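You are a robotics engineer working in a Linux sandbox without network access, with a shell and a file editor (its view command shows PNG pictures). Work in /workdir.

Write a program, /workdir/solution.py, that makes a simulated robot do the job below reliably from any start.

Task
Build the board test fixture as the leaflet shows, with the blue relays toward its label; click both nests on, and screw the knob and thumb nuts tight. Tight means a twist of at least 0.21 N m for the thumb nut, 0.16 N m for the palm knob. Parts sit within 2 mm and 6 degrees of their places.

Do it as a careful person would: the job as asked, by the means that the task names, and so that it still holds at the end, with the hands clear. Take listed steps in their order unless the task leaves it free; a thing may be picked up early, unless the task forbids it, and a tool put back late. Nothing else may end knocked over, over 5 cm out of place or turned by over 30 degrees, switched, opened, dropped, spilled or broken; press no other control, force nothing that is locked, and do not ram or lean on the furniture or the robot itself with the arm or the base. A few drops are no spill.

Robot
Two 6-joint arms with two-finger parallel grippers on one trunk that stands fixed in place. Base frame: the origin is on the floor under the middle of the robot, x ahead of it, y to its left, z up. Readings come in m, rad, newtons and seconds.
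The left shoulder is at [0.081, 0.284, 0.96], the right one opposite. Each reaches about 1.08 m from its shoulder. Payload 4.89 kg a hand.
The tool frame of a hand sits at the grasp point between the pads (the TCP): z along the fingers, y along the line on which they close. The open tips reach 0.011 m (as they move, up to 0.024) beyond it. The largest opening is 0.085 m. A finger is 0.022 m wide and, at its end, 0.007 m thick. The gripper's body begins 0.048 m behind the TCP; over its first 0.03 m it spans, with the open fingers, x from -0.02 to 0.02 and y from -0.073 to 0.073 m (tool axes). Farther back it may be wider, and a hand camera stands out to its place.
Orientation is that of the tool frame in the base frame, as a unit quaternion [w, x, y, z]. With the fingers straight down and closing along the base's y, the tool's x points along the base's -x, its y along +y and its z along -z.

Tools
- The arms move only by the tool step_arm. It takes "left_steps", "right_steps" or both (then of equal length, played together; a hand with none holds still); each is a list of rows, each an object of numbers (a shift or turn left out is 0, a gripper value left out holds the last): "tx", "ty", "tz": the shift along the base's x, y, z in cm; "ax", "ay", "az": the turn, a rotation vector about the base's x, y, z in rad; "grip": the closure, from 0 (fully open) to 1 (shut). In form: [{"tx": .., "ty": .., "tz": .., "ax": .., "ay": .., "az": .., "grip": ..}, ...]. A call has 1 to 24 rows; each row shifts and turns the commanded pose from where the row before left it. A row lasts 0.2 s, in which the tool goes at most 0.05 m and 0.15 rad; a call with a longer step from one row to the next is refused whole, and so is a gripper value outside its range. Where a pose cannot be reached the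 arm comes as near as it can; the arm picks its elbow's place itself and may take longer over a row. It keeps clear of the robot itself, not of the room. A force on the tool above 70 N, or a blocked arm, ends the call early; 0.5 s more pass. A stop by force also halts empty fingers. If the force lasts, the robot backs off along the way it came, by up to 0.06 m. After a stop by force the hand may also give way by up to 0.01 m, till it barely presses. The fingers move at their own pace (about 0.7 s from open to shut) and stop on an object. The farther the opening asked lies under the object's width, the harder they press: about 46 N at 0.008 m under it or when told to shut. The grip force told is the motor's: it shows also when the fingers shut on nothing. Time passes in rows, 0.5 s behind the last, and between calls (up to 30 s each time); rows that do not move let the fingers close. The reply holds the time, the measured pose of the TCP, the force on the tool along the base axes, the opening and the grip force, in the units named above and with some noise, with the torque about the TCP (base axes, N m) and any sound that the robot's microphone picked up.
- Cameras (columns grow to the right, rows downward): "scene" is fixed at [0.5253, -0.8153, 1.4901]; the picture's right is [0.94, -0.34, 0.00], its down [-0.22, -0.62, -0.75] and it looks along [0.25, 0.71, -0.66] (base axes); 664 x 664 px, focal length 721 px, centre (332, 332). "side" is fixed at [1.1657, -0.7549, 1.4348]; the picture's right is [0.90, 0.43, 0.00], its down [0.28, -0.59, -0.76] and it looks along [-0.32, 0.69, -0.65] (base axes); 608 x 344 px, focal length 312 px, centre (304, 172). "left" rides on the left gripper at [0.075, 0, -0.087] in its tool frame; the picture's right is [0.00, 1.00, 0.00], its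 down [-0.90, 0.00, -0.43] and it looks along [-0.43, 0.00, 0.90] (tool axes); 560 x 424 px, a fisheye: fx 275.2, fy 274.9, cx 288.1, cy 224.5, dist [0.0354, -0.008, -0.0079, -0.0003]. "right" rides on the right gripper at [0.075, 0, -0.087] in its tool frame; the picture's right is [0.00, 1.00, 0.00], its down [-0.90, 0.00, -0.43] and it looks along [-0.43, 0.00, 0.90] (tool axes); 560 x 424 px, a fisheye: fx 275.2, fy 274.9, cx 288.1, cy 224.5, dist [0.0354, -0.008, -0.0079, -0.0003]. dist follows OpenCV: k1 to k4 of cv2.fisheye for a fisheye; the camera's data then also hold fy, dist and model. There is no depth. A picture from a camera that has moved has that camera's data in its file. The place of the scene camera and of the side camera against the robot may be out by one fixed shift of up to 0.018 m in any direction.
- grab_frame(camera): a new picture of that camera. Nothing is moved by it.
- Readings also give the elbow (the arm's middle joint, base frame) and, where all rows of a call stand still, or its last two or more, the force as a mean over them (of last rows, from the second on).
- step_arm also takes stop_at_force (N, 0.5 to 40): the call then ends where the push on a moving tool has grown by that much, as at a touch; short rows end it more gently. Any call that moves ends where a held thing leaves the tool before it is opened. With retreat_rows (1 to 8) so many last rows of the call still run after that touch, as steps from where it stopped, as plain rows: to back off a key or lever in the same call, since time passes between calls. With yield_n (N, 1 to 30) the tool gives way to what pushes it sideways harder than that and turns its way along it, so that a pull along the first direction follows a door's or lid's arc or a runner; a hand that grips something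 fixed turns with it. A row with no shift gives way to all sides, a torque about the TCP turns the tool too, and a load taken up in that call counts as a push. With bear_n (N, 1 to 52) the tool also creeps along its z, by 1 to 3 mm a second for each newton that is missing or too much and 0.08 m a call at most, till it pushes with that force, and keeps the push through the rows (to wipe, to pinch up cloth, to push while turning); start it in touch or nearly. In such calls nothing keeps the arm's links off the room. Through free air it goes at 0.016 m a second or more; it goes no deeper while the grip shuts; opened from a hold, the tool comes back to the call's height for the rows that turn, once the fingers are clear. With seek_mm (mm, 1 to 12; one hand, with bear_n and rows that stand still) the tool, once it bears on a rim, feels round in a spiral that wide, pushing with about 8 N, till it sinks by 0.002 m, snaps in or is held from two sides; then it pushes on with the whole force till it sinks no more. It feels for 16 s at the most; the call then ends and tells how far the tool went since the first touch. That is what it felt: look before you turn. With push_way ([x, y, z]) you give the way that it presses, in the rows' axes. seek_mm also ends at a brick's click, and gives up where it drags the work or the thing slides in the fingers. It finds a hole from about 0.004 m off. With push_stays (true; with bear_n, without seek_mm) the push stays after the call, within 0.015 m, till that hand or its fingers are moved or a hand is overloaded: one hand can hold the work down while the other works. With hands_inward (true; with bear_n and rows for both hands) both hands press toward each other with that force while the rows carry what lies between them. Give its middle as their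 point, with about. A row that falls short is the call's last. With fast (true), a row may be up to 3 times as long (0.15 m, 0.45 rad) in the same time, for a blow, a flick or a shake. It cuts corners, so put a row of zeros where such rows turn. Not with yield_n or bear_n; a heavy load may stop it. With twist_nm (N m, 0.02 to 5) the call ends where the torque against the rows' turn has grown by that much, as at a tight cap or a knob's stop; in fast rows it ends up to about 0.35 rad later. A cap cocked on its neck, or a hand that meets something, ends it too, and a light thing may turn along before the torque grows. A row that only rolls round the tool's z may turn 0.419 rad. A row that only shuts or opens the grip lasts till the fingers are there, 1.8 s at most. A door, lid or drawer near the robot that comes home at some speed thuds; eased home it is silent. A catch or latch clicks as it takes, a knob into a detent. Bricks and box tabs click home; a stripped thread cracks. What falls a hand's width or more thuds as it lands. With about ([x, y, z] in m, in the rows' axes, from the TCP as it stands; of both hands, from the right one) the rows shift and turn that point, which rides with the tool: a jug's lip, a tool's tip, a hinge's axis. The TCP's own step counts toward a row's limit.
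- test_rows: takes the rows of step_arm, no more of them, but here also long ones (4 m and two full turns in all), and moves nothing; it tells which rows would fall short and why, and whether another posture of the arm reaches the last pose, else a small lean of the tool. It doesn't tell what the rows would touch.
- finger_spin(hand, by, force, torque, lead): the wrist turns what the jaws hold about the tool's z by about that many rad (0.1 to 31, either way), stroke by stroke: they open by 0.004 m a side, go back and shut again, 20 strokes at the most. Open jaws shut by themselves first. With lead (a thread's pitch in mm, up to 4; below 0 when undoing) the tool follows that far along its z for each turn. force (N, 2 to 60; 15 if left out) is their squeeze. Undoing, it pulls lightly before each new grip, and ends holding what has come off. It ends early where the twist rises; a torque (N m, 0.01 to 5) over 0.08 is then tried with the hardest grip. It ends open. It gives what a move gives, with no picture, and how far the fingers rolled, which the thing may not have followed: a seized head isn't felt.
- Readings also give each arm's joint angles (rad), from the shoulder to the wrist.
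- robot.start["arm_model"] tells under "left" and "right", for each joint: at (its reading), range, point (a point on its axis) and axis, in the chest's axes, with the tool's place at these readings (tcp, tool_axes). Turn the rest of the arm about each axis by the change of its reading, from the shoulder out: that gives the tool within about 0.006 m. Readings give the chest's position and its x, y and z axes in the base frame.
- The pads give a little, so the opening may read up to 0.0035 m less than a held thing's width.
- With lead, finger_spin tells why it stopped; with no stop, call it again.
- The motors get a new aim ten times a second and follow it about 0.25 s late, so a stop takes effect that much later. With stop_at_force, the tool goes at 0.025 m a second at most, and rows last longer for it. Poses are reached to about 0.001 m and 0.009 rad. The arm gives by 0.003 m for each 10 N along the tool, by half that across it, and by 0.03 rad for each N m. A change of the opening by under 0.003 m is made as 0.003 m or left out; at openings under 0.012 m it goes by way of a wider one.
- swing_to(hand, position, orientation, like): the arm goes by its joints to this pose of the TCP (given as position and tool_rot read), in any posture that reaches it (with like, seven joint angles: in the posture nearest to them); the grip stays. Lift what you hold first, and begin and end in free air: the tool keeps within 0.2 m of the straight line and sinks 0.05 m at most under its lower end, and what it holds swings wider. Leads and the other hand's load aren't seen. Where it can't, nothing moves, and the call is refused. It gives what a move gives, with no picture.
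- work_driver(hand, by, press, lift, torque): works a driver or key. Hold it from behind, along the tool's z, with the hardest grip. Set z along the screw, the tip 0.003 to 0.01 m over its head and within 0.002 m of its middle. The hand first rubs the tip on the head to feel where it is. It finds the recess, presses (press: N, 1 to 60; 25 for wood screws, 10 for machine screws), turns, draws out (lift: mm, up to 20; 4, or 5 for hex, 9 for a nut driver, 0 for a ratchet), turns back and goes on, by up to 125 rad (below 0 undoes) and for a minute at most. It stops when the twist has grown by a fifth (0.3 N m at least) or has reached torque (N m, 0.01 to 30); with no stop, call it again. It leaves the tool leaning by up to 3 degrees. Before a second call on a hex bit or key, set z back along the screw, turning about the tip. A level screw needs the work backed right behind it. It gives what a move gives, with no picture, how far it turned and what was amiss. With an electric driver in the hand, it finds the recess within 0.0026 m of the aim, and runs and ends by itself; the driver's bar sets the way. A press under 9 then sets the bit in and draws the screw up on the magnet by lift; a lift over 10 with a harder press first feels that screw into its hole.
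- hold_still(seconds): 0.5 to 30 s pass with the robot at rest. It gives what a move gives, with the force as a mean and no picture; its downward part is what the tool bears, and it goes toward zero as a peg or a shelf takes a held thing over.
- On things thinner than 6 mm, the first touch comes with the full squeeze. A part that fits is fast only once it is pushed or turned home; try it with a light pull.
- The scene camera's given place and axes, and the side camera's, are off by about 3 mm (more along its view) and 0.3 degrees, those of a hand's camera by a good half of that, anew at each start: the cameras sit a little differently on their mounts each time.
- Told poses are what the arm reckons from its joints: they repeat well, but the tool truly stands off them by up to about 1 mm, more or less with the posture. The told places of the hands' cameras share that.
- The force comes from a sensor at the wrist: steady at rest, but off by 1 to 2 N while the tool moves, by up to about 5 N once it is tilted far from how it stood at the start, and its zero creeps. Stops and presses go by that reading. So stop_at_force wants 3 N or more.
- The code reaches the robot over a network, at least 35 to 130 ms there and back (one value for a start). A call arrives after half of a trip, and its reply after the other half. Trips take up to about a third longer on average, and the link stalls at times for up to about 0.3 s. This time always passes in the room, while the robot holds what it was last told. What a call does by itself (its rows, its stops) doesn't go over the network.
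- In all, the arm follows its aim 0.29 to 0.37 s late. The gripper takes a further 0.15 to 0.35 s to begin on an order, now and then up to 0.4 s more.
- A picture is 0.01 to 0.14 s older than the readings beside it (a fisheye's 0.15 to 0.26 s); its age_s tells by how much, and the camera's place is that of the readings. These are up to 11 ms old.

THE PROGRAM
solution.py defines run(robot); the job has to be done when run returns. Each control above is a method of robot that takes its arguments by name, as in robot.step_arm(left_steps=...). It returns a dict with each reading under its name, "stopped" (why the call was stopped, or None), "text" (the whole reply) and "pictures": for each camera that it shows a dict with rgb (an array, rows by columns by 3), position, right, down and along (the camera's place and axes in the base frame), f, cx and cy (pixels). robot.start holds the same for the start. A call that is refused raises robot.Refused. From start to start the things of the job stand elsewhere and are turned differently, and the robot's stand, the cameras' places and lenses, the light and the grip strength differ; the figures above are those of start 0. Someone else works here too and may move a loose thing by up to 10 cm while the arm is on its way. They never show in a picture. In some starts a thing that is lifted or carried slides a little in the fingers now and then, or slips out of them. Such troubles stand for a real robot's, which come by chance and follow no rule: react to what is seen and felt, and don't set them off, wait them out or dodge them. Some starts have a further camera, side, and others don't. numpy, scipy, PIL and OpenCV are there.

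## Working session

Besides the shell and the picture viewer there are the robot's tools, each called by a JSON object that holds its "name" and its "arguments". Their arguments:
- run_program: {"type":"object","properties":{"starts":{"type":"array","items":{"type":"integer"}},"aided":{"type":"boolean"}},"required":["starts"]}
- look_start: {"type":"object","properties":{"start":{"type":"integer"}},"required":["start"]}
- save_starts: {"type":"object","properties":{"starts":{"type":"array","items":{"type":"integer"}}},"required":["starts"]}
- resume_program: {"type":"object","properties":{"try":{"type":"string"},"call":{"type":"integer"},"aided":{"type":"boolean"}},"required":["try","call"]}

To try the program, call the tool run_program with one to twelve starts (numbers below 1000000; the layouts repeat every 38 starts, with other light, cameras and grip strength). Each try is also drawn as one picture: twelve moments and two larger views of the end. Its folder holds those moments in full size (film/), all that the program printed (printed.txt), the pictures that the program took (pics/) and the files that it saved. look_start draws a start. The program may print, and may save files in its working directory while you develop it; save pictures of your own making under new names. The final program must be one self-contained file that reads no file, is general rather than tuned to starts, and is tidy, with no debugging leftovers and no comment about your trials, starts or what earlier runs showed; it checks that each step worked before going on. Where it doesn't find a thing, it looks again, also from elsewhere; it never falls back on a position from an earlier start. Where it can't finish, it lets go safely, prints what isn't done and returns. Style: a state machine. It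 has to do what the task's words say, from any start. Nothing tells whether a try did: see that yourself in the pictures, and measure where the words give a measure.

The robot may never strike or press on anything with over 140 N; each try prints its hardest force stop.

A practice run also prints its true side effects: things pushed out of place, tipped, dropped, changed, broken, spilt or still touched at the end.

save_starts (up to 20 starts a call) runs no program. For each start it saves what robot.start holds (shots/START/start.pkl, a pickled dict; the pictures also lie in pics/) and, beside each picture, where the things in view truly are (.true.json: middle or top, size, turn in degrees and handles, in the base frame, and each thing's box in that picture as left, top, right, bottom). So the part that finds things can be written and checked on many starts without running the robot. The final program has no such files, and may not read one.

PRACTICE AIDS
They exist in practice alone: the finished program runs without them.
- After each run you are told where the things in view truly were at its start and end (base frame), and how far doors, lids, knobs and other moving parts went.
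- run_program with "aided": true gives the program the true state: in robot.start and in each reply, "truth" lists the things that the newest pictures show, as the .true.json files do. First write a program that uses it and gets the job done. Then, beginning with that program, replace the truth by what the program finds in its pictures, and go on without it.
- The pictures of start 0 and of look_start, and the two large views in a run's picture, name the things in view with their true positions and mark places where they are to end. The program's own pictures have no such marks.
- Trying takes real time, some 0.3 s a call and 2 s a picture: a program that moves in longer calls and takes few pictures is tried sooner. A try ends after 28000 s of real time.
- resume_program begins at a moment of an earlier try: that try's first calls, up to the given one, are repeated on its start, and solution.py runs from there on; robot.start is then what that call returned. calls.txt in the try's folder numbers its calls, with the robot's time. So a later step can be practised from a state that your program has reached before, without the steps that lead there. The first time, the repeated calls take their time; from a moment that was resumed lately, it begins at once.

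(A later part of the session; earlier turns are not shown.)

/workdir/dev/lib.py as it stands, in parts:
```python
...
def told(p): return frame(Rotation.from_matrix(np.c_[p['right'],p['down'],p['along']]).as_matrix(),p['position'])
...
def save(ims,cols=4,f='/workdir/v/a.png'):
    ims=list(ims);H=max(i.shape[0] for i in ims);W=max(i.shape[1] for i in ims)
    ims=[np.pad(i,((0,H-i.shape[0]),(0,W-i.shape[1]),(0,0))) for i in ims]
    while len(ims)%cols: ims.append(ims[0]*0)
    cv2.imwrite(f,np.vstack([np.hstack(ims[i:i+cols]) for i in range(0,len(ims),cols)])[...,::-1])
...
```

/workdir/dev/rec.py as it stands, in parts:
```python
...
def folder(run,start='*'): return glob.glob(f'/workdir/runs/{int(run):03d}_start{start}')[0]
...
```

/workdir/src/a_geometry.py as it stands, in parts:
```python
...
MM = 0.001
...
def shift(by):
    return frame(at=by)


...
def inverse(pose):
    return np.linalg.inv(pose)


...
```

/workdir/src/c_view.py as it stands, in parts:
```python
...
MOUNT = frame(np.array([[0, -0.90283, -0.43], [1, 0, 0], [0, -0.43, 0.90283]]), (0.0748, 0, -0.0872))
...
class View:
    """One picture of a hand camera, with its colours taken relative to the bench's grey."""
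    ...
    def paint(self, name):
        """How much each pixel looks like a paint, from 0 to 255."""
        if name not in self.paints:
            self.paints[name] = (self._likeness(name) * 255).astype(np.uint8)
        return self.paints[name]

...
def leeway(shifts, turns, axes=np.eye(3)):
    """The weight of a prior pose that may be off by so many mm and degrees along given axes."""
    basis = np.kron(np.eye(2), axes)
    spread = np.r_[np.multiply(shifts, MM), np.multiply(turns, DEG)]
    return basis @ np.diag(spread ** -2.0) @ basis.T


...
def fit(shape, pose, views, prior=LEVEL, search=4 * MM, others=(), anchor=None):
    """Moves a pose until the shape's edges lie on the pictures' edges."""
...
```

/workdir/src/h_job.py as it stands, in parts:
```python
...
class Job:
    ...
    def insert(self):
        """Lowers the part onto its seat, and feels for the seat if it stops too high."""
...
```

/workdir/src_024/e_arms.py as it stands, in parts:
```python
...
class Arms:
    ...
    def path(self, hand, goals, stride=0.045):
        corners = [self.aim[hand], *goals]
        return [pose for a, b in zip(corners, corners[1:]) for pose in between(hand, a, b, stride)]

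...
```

{"name": "run_program", "arguments": {"starts": [144,150,134,149,139,121,116,115,117,127]}}

```text
start 144: the program ran to its end; ended at 1325 s after 701 calls; force stops 0; side effects: none; picture: runs/026_start144/film.png
truly, at the start (base frame, m): fixture base middle [0.605, -0.032, 0.791], turned 178.0 degrees; relay board middle [0.652, -0.439, 0.748], turned 43.0 degrees; brass pillar middle [0.542, 0.284, 0.76], turned -155.0 degrees; brass pillar middle [0.82, 0.34, 0.76], turned 8.0 degrees; brass pillar middle [0.635, 0.052, 0.76], turned 42.0 degrees; brass pillar middle [0.678, 0.383, 0.76], turned -28.0 degrees; probe plate middle [0.794, -0.274, 0.764], turned -91.0 degrees; press plate middle [0.704, -0.273, 0.769], turned -91.0 degrees; probe block middle [0.577, 0.1, 0.749], turned -66.0 degrees; spring sleeve middle [0.533, 0.184, 0.755], turned 49.0 degrees; presser pin middle [0.755, 0.075, 0.756], turned 103.0 degrees; probe block middle [0.803, -0.02, 0.749], turned -74.0 degrees; spring sleeve middle [0.668, 0.329, 0.755], turned 141.0 degrees; presser pin middle [0.774, -0.061, 0.756], turned 90.0 degrees; board nest middle [0.94, 0.38, 0.745], turned -8.0 degrees; thumb nut middle [0.649, -0.145, 0.747], turned -105.0 degrees
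truly, at the end (base frame, m): fixture base middle [0.603, -0.033, 0.791], turned 177.0 degrees; relay board middle [0.603, -0.033, 0.768], turned 177.0 degrees; brass pillar middle [0.55, -0.049, 0.77], turned -35.0 degrees; brass pillar middle [0.654, -0.055, 0.77], turned 46.0 degrees; probe plate middle [0.603, -0.033, 0.787], turned 177.0 degrees; press plate middle [0.603, -0.033, 0.83], turned 177.0 degrees; probe block middle [0.578, -0.032, 0.79], turned -3.0 degrees; spring sleeve middle [0.678, -0.037, 0.806], turned 49.0 degrees; presser pin middle [0.63, -0.035, 0.823], turned 42.0 degrees; probe block middle [0.63, -0.034, 0.79], turned -3.0 degrees; spring sleeve middle [0.53, -0.029, 0.806], turned 117.0 degrees; presser pin middle [0.578, -0.032, 0.823], turned 105.0 degrees; board nest middle [0.577, -0.032, 0.796], turned -3.0 degrees; thumb nut middle [0.529, -0.029, 0.836], turned 156.0 degrees; board nest middle [0.629, -0.034, 0.796], turned -3.0 degrees; thumb nut middle [0.677, -0.037, 0.836], turned 2.0 degrees
grasp: the probe block has moved
The fixture is built.

start 150: the program ran to its end; ended at 1287 s after 695 calls; force stops 0; side effects: none; picture: runs/026_start150/film.png
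truly, at the start (base frame, m): fixture base middle [0.783, -0.037, 0.791], turned 103.0 degrees; relay board middle [0.786, -0.429, 0.748], turned -129.0 degrees; brass pillar middle [0.696, 0.144, 0.771], turned 148.0 degrees; brass pillar middle [0.709, 0.182, 0.76], turned -130.0 degrees; brass pillar middle [0.902, 0.115, 0.76], turned -2.0 degrees; brass pillar middle [0.616, 0.153, 0.76], turned -23.0 degrees; probe plate middle [0.905, -0.263, 0.764], turned -92.0 degrees; press plate middle [0.815, -0.26, 0.769], turned -92.0 degrees; probe block middle [0.947, -0.027, 0.749], turned 170.0 degrees; spring sleeve middle [0.668, 0.028, 0.755], turned -36.0 degrees; presser pin middle [0.759, 0.205, 0.756], turned 45.0 degrees; probe block middle [1.027, 0.302, 0.749], turned 146.0 degrees; spring sleeve middle [0.895, -0.055, 0.755], turned -126.0 degrees; presser pin middle [0.753, 0.314, 0.756], turned 177.0 degrees; board nest middle [0.71, 0.145, 0.745], turned -3.0 degrees; thumb nut middle [0.666, -0.136, 0.747], turned 74.0 degrees
truly, at the end (base frame, m): fixture base middle [0.785, -0.037, 0.791], turned 101.0 degrees; relay board middle [0.784, -0.036, 0.768], turned 101.0 degrees; brass pillar middle [0.814, -0.084, 0.77], turned 177.0 degrees; brass pillar middle [0.793, 0.018, 0.77], turned -140.0 degrees; brass pillar middle [0.776, -0.091, 0.77], turned -17.0 degrees; brass pillar middle [0.756, 0.011, 0.77], turned -4.0 degrees; probe plate middle [0.785, -0.037, 0.787], turned -79.0 degrees; press plate middle [0.784, -0.037, 0.83], turned -79.0 degrees; probe block middle [0.79, -0.062, 0.79], turned 101.0 degrees; spring sleeve middle [0.799, -0.109, 0.806], turned -48.0 degrees; presser pin middle [0.79, -0.062, 0.823], turned 15.0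 degrees; probe block middle [0.78, -0.011, 0.79], turned -79.0 degrees; spring sleeve middle [0.77, 0.036, 0.806], turned -127.0 degrees; presser pin middle [0.779, -0.011, 0.823], turned 147.0 degrees; board nest middle [0.78, -0.011, 0.796], turned -79.0 degrees; thumb nut middle [0.77, 0.036, 0.836], turned 45.0 degrees
The fixture is built.

start 134: the program ran to its end; ended at 1255 s after 697 calls; force stops 0; side effects: none; picture: runs/026_start134/film.png
truly, at the start (base frame, m): fixture base middle [0.617, -0.394, 0.791], turned 61.0 degrees; relay board middle [0.419, -0.457, 0.76], turned 10.0 degrees; brass pillar middle [0.862, -0.054, 0.76], turned 13.0 degrees; brass pillar middle [0.833, -0.42, 0.76], turned -34.0 degrees; brass pillar middle [0.682, -0.133, 0.76], turned 112.0 degrees; brass pillar middle [0.61, -0.562, 0.76], turned -60.0 degrees; probe plate middle [0.553, -0.697, 0.764], turned -130.0 degrees; press plate middle [0.485, -0.638, 0.769], turned -130.0 degrees; probe block middle [0.883, -0.004, 0.749], turned -60.0 degrees; spring sleeve middle [0.719, -0.285, 0.755], turned 156.0 degrees; presser pin middle [0.991, -0.272, 0.756], turned 23.0 degrees; probe block middle [1.013, -0.404, 0.749], turned -40.0 degrees; spring sleeve middle [0.81, -0.07, 0.755], turned 114.0 degrees; presser pin middle [0.892, -0.418, 0.756], turned 109.0 degrees; board nest middle [0.759, -0.122, 0.745], turned 46.0 degrees; thumb nut middle [0.407, -0.473, 0.749], turned -102.0 degrees
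truly, at the end (base frame, m): fixture base middle [0.617, -0.394, 0.791], turned 61.0 degrees; relay board middle [0.617, -0.394, 0.768], turned 61.0 degrees; brass pillar middle [0.609, -0.449, 0.77], turned 15.0 degrees; brass pillar middle [0.576, -0.43, 0.77], turned -100.0 degrees; brass pillar middle [0.659, -0.358, 0.77], turned 26.0 degrees; brass pillar middle [0.626, -0.339, 0.77], turned -9.0 degrees; probe plate middle [0.618, -0.394, 0.787], turned -119.0 degrees; press plate middle [0.617, -0.394, 0.83], turned 61.0 degrees; probe block middle [0.605, -0.416, 0.79], turned -119.0 degrees; spring sleeve middle [0.653, -0.329, 0.806], turned 156.0 degrees; presser pin middle [0.605, -0.417, 0.823], turned -171.0 degrees; probe block middle [0.63, -0.371, 0.79], turned -119.0 degrees; spring sleeve middle [0.581, -0.458, 0.806], turned 88.0 degrees; presser pin middle [0.63, -0.371, 0.823], turned 166.0 degrees; board nest middle [0.605, -0.416, 0.797], turned 61.0 degrees; thumb nut middle [0.406, -0.475, 0.747], turned -103.0 degrees
Not done: thumb nut, thumb nut, tightening the nuts

start 149: the program ran to its end; ended at 1631 s after 859 calls; force stops 0; side effects: none; picture: runs/026_start149/film.png
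truly, at the start (base frame, m): fixture base middle [0.857, 0.039, 0.791], turned 28.0 degrees; relay board middle [0.645, -0.17, 0.752], turned -43.0 degrees; brass pillar middle [0.873, 0.357, 0.76], turned -31.0 degrees; brass pillar middle [0.689, 0.213, 0.746], turned -175.0 degrees; brass pillar middle [0.829, 0.39, 0.76], turned -104.0 degrees; brass pillar middle [0.864, 0.412, 0.76], turned 42.0 degrees; probe plate middle [0.885, -0.165, 0.764], turned -65.0 degrees; press plate middle [0.804, -0.203, 0.769], turned -65.0 degrees; probe block middle [0.664, 0.047, 0.749], turned -148.0 degrees; spring sleeve middle [0.601, 0.233, 0.755], turned -91.0 degrees; presser pin middle [1.025, 0.262, 0.756], turned 45.0 degrees; probe block middle [0.659, 0.004, 0.749], turned 93.0 degrees; spring sleeve middle [0.603, 0.065, 0.755], turned 60.0 degrees; presser pin middle [0.758, 0.413, 0.756], turned 160.0 degrees; board nest middle [0.688, 0.171, 0.745], turned 86.0 degrees; thumb nut middle [0.783, -0.475, 0.747], turned 149.0 degrees
truly, at the end (base frame, m): fixture base middle [0.856, 0.039, 0.791], turned 27.0 degrees; relay board middle [0.856, 0.039, 0.768], turned 27.0 degrees; brass pillar middle [0.911, 0.046, 0.77], turned 117.0 degrees; brass pillar middle [0.819, -0.001, 0.77], turned -138.0 degrees; brass pillar middle [0.894, 0.08, 0.77], turned 19.0 degrees; probe plate middle [0.856, 0.039, 0.787], turned 27.0 degrees; press plate middle [0.856, 0.04, 0.83], turned 27.0 degrees; probe block middle [0.833, 0.027, 0.79], turned -153.0 degrees; spring sleeve middle [0.79, 0.006, 0.806], turned -103.0 degrees; presser pin middle [0.879, 0.052, 0.823], turned 26.0 degrees; probe block middle [0.88, 0.051, 0.79], turned -152.0 degrees; spring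 sleeve middle [0.922, 0.073, 0.806], turned 139.0 degrees; presser pin middle [0.833, 0.028, 0.823], turned 125.0 degrees; board nest middle [0.833, 0.027, 0.797], turned -153.0 degrees; thumb nut middle [0.79, 0.006, 0.836], turned 179.0 degrees; board nest middle [0.879, 0.051, 0.797], turned 28.0 degrees
carry: the probe block slipped out
carry: the sleeve slipped out
grasp: the presser pin slipped out
carry: the thumb nut slipped out
The fixture is built.

start 139: the program ran to its end; ended at 1754 s after 822 calls; force stops 0; side effects: none; picture: runs/026_start139/film.png
truly, at the start (base frame, m): fixture base middle [0.875, -0.05, 0.791], turned -90.0 degrees; relay board middle [0.943, -0.563, 0.748], turned 57.0 degrees; brass pillar middle [0.771, 0.436, 0.76], turned -79.0 degrees; brass pillar middle [0.953, 0.067, 0.76], turned 118.0 degrees; brass pillar middle [0.729, -0.049, 0.76], turned 124.0 degrees; brass pillar middle [0.762, -0.07, 0.76], turned -91.0 degrees; probe plate middle [0.982, -0.335, 0.764], turned -89.0 degrees; press plate middle [0.892, -0.337, 0.769], turned -89.0 degrees; probe block middle [0.691, 0.315, 0.749], turned 45.0 degrees; spring sleeve middle [0.669, -0.197, 0.755], turned 29.0 degrees; presser pin middle [0.782, 0.244, 0.756], turned -51.0 degrees; probe block middle [0.965, -0.128, 0.749], turned 105.0 degrees; spring sleeve middle [0.904, 0.079, 0.755], turned 99.0 degrees; presser pin middle [0.988, 0.012, 0.756], turned 5.0 degrees; board nest middle [0.733, 0.017, 0.745], turned 0.0 degrees; thumb nut middle [0.924, -0.523, 0.747], turned -68.0 degrees
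truly, at the end (base frame, m): fixture base middle [0.875, -0.05, 0.791], turned -90.0 degrees; relay board middle [0.875, -0.05, 0.768], turned -90.0 degrees; brass pillar middle [0.894, 0.002, 0.77], turned 146.0 degrees; brass pillar middle [0.856, 0.002, 0.77], turned -153.0 degrees; brass pillar middle [0.856, -0.102, 0.77], turned 77.0 degrees; brass pillar middle [0.894, -0.102, 0.77], turned -75.0 degrees; probe plate middle [0.875, -0.051, 0.787], turned -90.0 degrees; press plate middle [0.874, -0.05, 0.83], turned -90.0 degrees; probe block middle [0.875, -0.025, 0.79], turned 90.0 degrees; spring sleeve middle [0.874, -0.124, 0.806], turned 34.0 degrees; presser pin middle [0.874, -0.024, 0.823], turned 79.0 degrees; probe block middle [0.875, -0.077, 0.79], turned 90.0 degrees; spring sleeve middle [0.875, 0.024, 0.806], turned 118.0 degrees; presser pin middle [0.874, -0.076, 0.823], turned -21.0 degrees; board nest middle [0.875, -0.077, 0.797], turned 90.0 degrees; thumb nut middle [0.875, 0.024, 0.836], turned -87.0 degrees
The fixture is built.

start 121: the program ran to its end; ended at 1364 s after 731 calls; force stops 0; side effects: none; picture: runs/026_start121/film.png
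truly, at the start (base frame, m): fixture base middle [0.837, -0.09, 0.791], turned 105.0 degrees; relay board middle [0.65, -0.136, 0.759], turned 121.0 degrees; brass pillar middle [0.908, 0.274, 0.76], turned 134.0 degrees; brass pillar middle [0.727, 0.135, 0.76], turned 62.0 degrees; brass pillar middle [0.936, 0.091, 0.76], turned 15.0 degrees; brass pillar middle [0.603, 0.064, 0.76], turned -78.0 degrees; probe plate middle [0.856, -0.312, 0.764], turned -88.0 degrees; press plate middle [0.766, -0.315, 0.769], turned -88.0 degrees; probe block middle [0.785, 0.055, 0.749], turned -146.0 degrees; spring sleeve middle [0.655, -0.049, 0.755], turned -70.0 degrees; presser pin middle [0.647, 0.335, 0.756], turned 50.0 degrees; probe block middle [0.711, 0.28, 0.749], turned -84.0 degrees; spring sleeve middle [0.66, 0.04, 0.755], turned -53.0 degrees; presser pin middle [0.774, 0.384, 0.756], turned -130.0 degrees; board nest middle [0.592, 0.24, 0.745], turned 75.0 degrees; thumb nut middle [0.633, -0.118, 0.749], turned -113.0 degrees
truly, at the end (base frame, m): fixture base middle [0.837, -0.09, 0.791], turned 105.0 degrees; relay board middle [0.837, -0.09, 0.768], turned 105.0 degrees; brass pillar middle [0.869, -0.136, 0.77], turned -121.0 degrees; brass pillar middle [0.805, -0.045, 0.77], turned 86.0 degrees; brass pillar middle [0.841, -0.035, 0.77], turned 9.0 degrees; brass pillar middle [0.832, -0.146, 0.77], turned -150.0 degrees; probe plate middle [0.837, -0.091, 0.787], turned -75.0 degrees; press plate middle [0.837, -0.091, 0.83], turned -75.0 degrees; probe block middle [0.844, -0.116, 0.79], turned 105.0 degrees; spring sleeve middle [0.818, -0.019, 0.806], turned -36.0 degrees; presser pin middle [0.83, -0.066, 0.823], turned -8.0 degrees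; probe block middle [0.83, -0.066, 0.79], turned -75.0 degrees; spring sleeve middle [0.856, -0.162, 0.806], turned -68.0 degrees; presser pin middle [0.843, -0.116, 0.823], turned 15.0 degrees; board nest middle [0.83, -0.065, 0.796], turned 105.0 degrees; thumb nut middle [0.817, -0.019, 0.836], turned -139.0 degrees
insert: the pillar does not go in
grasp: the sleeve has moved
The fixture is built.

start 116: the program ran to its end; ended at 1216 s after 643 calls; force stops 1, the hardest at 70 N; side effects: none; picture: runs/026_start116/film.png
truly, at the start (base frame, m): fixture base middle [0.758, -0.072, 0.791], turned -109.0 degrees; relay board middle [0.548, -0.367, 0.753], turned -156.0 degrees; brass pillar middle [0.565, 0.285, 0.76], turned -174.0 degrees; brass pillar middle [0.624, 0.279, 0.751], turned -150.0 degrees; brass pillar middle [0.89, 0.136, 0.76], turned -60.0 degrees; brass pillar middle [0.839, 0.358, 0.76], turned 51.0 degrees; probe plate middle [0.784, -0.31, 0.764], turned -96.0 degrees; press plate middle [0.694, -0.3, 0.769], turned -96.0 degrees; probe block middle [0.873, -0.023, 0.749], turned -52.0 degrees; spring sleeve middle [0.557, 0.389, 0.755], turned 97.0 degrees; presser pin middle [0.87, 0.314, 0.756], turned -89.0 degrees; probe block middle [0.641, 0.165, 0.749], turned 144.0 degrees; spring sleeve middle [0.578, 0.085, 0.755], turned 152.0 degrees; presser pin middle [0.792, 0.084, 0.756], turned -179.0 degrees; board nest middle [0.625, 0.273, 0.745], turned -125.0 degrees; thumb nut middle [0.651, -0.457, 0.747], turned -36.0 degrees
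truly, at the end (base frame, m): fixture base middle [0.758, -0.072, 0.791], turned -109.0 degrees; relay board middle [0.759, -0.072, 0.768], turned -109.0 degrees; brass pillar middle [0.757, -0.017, 0.77], turned -155.0 degrees; brass pillar middle [0.759, -0.128, 0.77], turned -38.0 degrees; brass pillar middle [0.793, -0.029, 0.77], turned -124.0 degrees; brass pillar middle [0.723, -0.115, 0.77], turned -3.0 degrees; probe plate middle [0.759, -0.072, 0.787], turned -109.0 degrees; press plate middle [0.759, -0.072, 0.83], turned -109.0 degrees; probe block middle [0.75, -0.097, 0.79], turned 71.0 degrees; spring sleeve middle [0.783, -0.002, 0.806], turned 75.0 degrees; presser pin middle [0.75, -0.097, 0.823], turned -150.0 degrees; probe block middle [0.767, -0.048, 0.79], turned -109.0 degrees; spring sleeve middle [0.734, -0.142, 0.806], turned 125.0 degrees; presser pin middle [0.767, -0.047, 0.823], turned 176.0 degrees; board nest middle [0.767, -0.048, 0.797], turned -109.0 degrees; thumb nut middle [0.782, -0.002, 0.836], turned -27.0 degrees
The fixture is built.

start 115: the program ran to its end; ended at 1237 s after 664 calls; force stops 0; side effects: none; picture: runs/026_start115/film.png
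truly, at the start (base frame, m): fixture base middle [0.657, -0.067, 0.791], turned 33.0 degrees; relay board middle [0.839, -0.039, 0.748], turned 51.0 degrees; brass pillar middle [0.647, 0.282, 0.768], turned 38.0 degrees; brass pillar middle [0.645, 0.342, 0.746], turned -87.0 degrees; brass pillar middle [0.906, 0.173, 0.76], turned 152.0 degrees; brass pillar middle [0.699, 0.328, 0.76], turned 15.0 degrees; probe plate middle [0.909, -0.282, 0.764], turned -90.0 degrees; press plate middle [0.819, -0.282, 0.769], turned -90.0 degrees; probe block middle [0.579, 0.402, 0.749], turned -114.0 degrees; spring sleeve middle [0.936, 0.313, 0.755], turned -6.0 degrees; presser pin middle [0.95, 0.263, 0.756], turned 31.0 degrees; probe block middle [0.71, 0.079, 0.749], turned -95.0 degrees; spring sleeve middle [0.92, 0.11, 0.755], turned -115.0 degrees; presser pin middle [0.611, 0.1, 0.756], turned -146.0 degrees; board nest middle [0.635, 0.296, 0.745], turned -116.0 degrees; thumb nut middle [0.697, -0.399, 0.747], turned 84.0 degrees
truly, at the end (base frame, m): fixture base middle [0.657, -0.067, 0.791], turned 32.0 degrees; relay board middle [0.657, -0.067, 0.768], turned 33.0 degrees; brass pillar middle [0.623, -0.111, 0.77], turned 22.0 degrees; brass pillar middle [0.711, -0.055, 0.77], turned 154.0 degrees; brass pillar middle [0.603, -0.079, 0.77], turned 79.0 degrees; brass pillar middle [0.691, -0.024, 0.77], turned -11.0 degrees; probe plate middle [0.657, -0.068, 0.787], turned -148.0 degrees; press plate middle [0.657, -0.067, 0.83], turned -148.0 degrees; probe block middle [0.679, -0.054, 0.79], turned -148.0 degrees; spring sleeve middle [0.719, -0.027, 0.806], turned -31.0 degrees; presser pin middle [0.679, -0.053, 0.823], turned 76.0 degrees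; probe block middle [0.635, -0.081, 0.79], turned -147.0 degrees; spring sleeve middle [0.594, -0.107, 0.806], turned -121.0 degrees; presser pin middle [0.635, -0.081, 0.823], turned -135.0 degrees; board nest middle [0.679, -0.053, 0.796], turned -148.0 degrees; thumb nut middle [0.595, -0.107, 0.836], turned 74.0 degrees
The fixture is built.

start 117: the program ran to its end; ended at 1292 s after 693 calls; force stops 0; side effects: none; picture: runs/026_start117/film.png
truly, at the start (base frame, m): fixture base middle [0.564, -0.071, 0.791], turned -55.0 degrees; relay board middle [0.55, -0.53, 0.748], turned -58.0 degrees; brass pillar middle [0.765, 0.041, 0.76], turned 167.0 degrees; brass pillar middle [0.532, 0.256, 0.768], turned -25.0 degrees; brass pillar middle [0.816, -0.007, 0.76], turned -165.0 degrees; brass pillar middle [0.602, 0.294, 0.746], turned -87.0 degrees; probe plate middle [0.749, -0.297, 0.764], turned -88.0 degrees; press plate middle [0.659, -0.3, 0.769], turned -88.0 degrees; probe block middle [0.638, 0.458, 0.749], turned 88.0 degrees; spring sleeve middle [0.584, 0.105, 0.755], turned -54.0 degrees; presser pin middle [0.518, 0.156, 0.756], turned 123.0 degrees; probe block middle [0.694, -0.071, 0.749], turned -21.0 degrees; spring sleeve middle [0.563, 0.149, 0.755], turned 56.0 degrees; presser pin middle [0.771, -0.008, 0.756], turned -60.0 degrees; board nest middle [0.514, 0.257, 0.745], turned -60.0 degrees; thumb nut middle [0.646, -0.483, 0.747], turned 8.0 degrees
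truly, at the end (base frame, m): fixture base middle [0.564, -0.071, 0.791], turned -55.0 degrees; relay board middle [0.564, -0.072, 0.768], turned -55.0 degrees; brass pillar middle [0.578, -0.125, 0.77], turned 131.0 degrees; brass pillar middle [0.518, -0.04, 0.77], turned -144.0 degrees; brass pillar middle [0.549, -0.018, 0.77], turned -173.0 degrees; brass pillar middle [0.609, -0.103, 0.77], turned -130.0 degrees; probe plate middle [0.564, -0.071, 0.787], turned 125.0 degrees; press plate middle [0.564, -0.071, 0.83], turned -55.0 degrees; probe block middle [0.579, -0.092, 0.79], turned 125.0 degrees; spring sleeve middle [0.607, -0.132, 0.806], turned -67.0 degrees; presser pin middle [0.549, -0.05, 0.823], turned 76.0 degrees; probe block middle [0.549, -0.05, 0.79], turned -55.0 degrees; spring sleeve middle [0.521, -0.011, 0.806], turned 40.0 degrees; presser pin middle [0.578, -0.093, 0.823], turned -7.0 degrees; board nest middle [0.549, -0.05, 0.796], turned -55.0 degrees; thumb nut middle [0.521, -0.011, 0.836], turned -28.0 degrees
The fixture is built.

start 127: the program ran to its end; ended at 1291 s after 709 calls; force stops 0; side effects: none; picture: runs/026_start127/film.png
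truly, at the start (base frame, m): fixture base middle [0.641, -0.074, 0.791], turned 179.0 degrees; relay board middle [0.498, -0.511, 0.748], turned -123.0 degrees; brass pillar middle [0.677, 0.021, 0.76], turned 80.0 degrees; brass pillar middle [0.481, 0.008, 0.76], turned 68.0 degrees; brass pillar middle [0.743, 0.109, 0.76], turned 15.0 degrees; brass pillar middle [0.844, -0.104, 0.76], turned -93.0 degrees; probe plate middle [0.752, -0.31, 0.764], turned -90.0 degrees; press plate middle [0.662, -0.31, 0.769], turned -90.0 degrees; probe block middle [0.839, 0.073, 0.749], turned 154.0 degrees; spring sleeve middle [0.537, 0.173, 0.755], turned 145.0 degrees; presser pin middle [0.644, 0.012, 0.756], turned -133.0 degrees; probe block middle [0.624, 0.191, 0.749], turned -95.0 degrees; spring sleeve middle [0.768, 0.004, 0.755], turned -33.0 degrees; presser pin middle [0.508, 0.464, 0.756], turned -46.0 degrees; board nest middle [0.595, 0.329, 0.745], turned 159.0 degrees; thumb nut middle [0.615, -0.172, 0.747], turned 108.0 degrees
truly, at the end (base frame, m): fixture base middle [0.641, -0.072, 0.791], turned 178.0 degrees; relay board middle [0.641, -0.072, 0.768], turned 178.0 degrees; brass pillar middle [0.59, -0.051, 0.77], turned 89.0 degrees; brass pillar middle [0.694, -0.055, 0.77], turned 62.0 degrees; brass pillar middle [0.588, -0.089, 0.77], turned -2.0 degrees; brass pillar middle [0.692, -0.094, 0.77], turned -92.0 degrees; probe plate middle [0.641, -0.072, 0.787], turned -2.0 degrees; press plate middle [0.641, -0.073, 0.83], turned -2.0 degrees; probe block middle [0.667, -0.073, 0.79], turned 178.0 degrees; spring sleeve middle [0.715, -0.075, 0.806], turned 118.0 degrees; presser pin middle [0.615, -0.072, 0.823], turned -138.0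 degrees; probe block middle [0.615, -0.071, 0.79], turned 178.0 degrees; spring sleeve middle [0.567, -0.07, 0.806], turned -38.0 degrees; presser pin middle [0.667, -0.074, 0.823], turned 7.0 degrees; board nest middle [0.667, -0.073, 0.796], turned 177.0 degrees; thumb nut middle [0.567, -0.069, 0.836], turned 79.0 degrees
grasp: the nest has moved
The fixture is built.
```

```bash
cd /workdir; cp -r src src_026; for s in 134 116 121; do mv runs/026_start$s/pics runs/026_start$s/keep; done; ls runs/026_start134/keep | tail -150 | grep png | tr '\n' ' '; cat runs/026_start134/keep/$(ls runs/026_start134/keep | grep json | tail -1); grep -i "stop\|force" runs/026_start116/calls.txt | head -30; head -20 runs/026_start116/calls.txt; df -h /workdir | tail -1
```

```text
576_right.png 578_right.png 580_right.png 583_right.png 585_right.png 587_right.png 590_right.png 592_right.png 594_right.png 597_right.png 599_right.png 601_right.png 605_right.png 607_right.png 609_right.png 612_right.png 614_right.png 616_right.png 619_right.png 621_right.png 623_right.png 626_right.png 628_right.png 630_right.png 633_right.png 636_right.png 638_right.png 641_right.png 643_right.png 645_right.png 648_right.png 650_right.png 652_right.png 655_right.png 657_right.png 659_right.png 662_right.png 664_right.png 666_right.png 670_right.png 672_right.png 674_right.png 677_right.png 679_right.png 681_right.png 684_right.png 686_right.png 688_right.png 691_right.png 693_right.png 695_right.png 698_right.png 700_right.png 702_right.png 706_right.png 708_right.png 710_right.png 713_right.png 715_right.png 717_right.png 720_right.png 722_right.png 724_right.png 727_right.png 729_right.png 731_right.png 734_right.png 736_right.png 738_right.png 742_right.png 744_right.png 746_right.png 749_right.png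 751_right.png 753_right.png {"position": [0.2836, -0.5243, 0.8868], "right": [0.7139, 0.6273, -0.3112], "down": [0.6504, -0.4294, 0.6267], "along": [0.2594, -0.6498, -0.7145], "f": 275.2, "cx": 288.1, "cy": 224.5, "fy": 274.9, "dist": [0.0354, -0.008, -0.0079, -0.0003], "model": "fisheye", "age_s": 0.229}1 2.7 s step_arm
2 2.8 s grab_frame
3 3.0 s grab_frame
4 5.9 s step_arm
5 6.0 s grab_frame
6 6.2 s grab_frame
7 11.7 s step_arm
8 14.0 s step_arm
9 14.1 s grab_frame
10 16.9 s step_arm
11 17.0 s grab_frame
12 19.3 s step_arm
13 19.4 s grab_frame
14 22.1 s step_arm
15 22.2 s grab_frame
16 25.3 s step_arm
17 29.9 s step_arm
18 30.0 s grab_frame
19 32.8 s step_arm
20 32.9 s grab_frame
/dev/vda        252G  4.2G   77G   6% /
```

View /workdir/runs/026_start134/film.png

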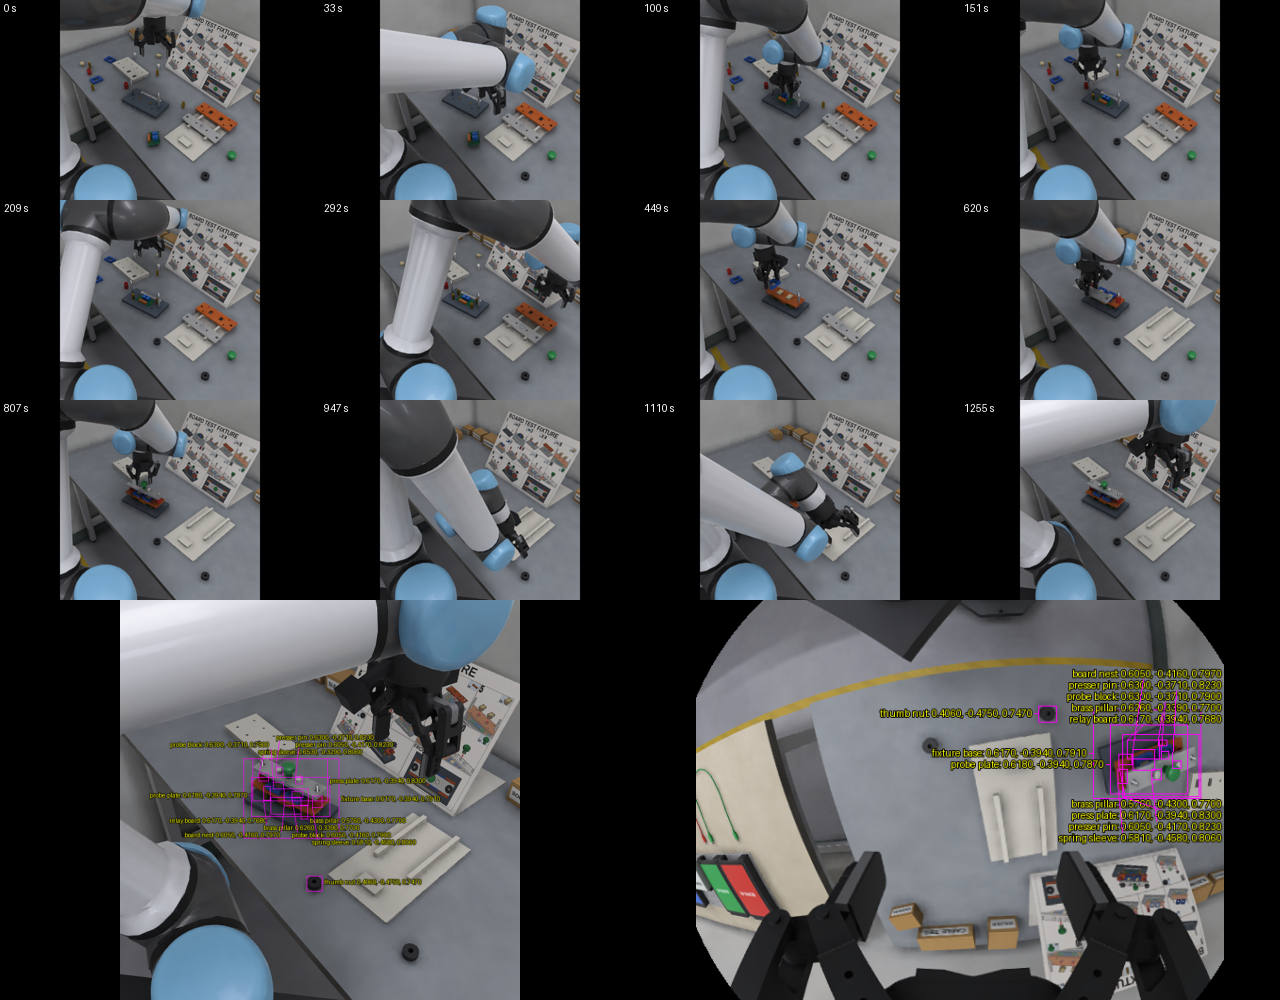

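```bash
cd /workdir && cat >> dev/lib.py <<'E'
def plain(run,start,ns,width=.0851):
    """Views from the picture files of a run without the harness."""
    from rec import folder
    d=folder(run,start);F={int(os.path.basename(f).split('_')[0]):f for f in glob.glob(d+'/pics/*.png')+glob.glob(d+'/keep/*.png') if '/000_' not in f}
    def load(f):
        p=json.load(open(f[:-4]+'.json'));p['rgb']=cv2.imread(f)[...,::-1].copy();return f.split('_')[-1][:-4],p
    C={};M={};V=[]
    for n in sorted(set(ns)&set(F)):
        h,p=load(F[n])
        if h not in C:
            R=[View(h,q,told(q)@inverse(MOUNT),MOUNT,.0851) for g,q in map(load,[F[k] for k in sorted(F)[:14]]) if g==h]
            C[h]=np.median([v.cast for v in R],0)
            M[h]=shift(-np.median([(inverse(v.tool)@fit(*v.riders[0],[v],leeway((3,3,3),(.01,.01,.01)),6*MM))[:3,3] for v in R],0))@MOUNT
        v=View(h,p,told(p)@inverse(MOUNT),M[h],width,C[h]);v.n=n;V.append(v)
    return V
E
cat > /tmp/t.py <<'E'
import sys;sys.path.insert(0,'/workdir/dev')
from lib import *
V=plain(26,134,range(706,721))
print([v.n for v in V],[v.eye for v in V])
save([cv2.resize(v.rgb,(420,318)) for v in V[:8]]+[V[0].rgb[:318,:420]*0]*(8-len(V))+[cv2.resize(np.dstack([v.paint('black')]*3),(420,318)) for v in V[:8]],4)
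E
python3 /tmp/t.py
```

```text
[706, 708, 710, 713, 715, 717, 720] [array([ 0.25, -0.57,  0.98]), array([ 0.35, -0.6 ,  0.98]), array([ 0.28, -0.52,  0.89]), array([ 0.25, -0.57,  0.98]), array([ 0.35, -0.6 ,  0.98]), array([ 0.28, -0.53,  0.89]), array([ 0.25, -0.57,  0.98])]
```

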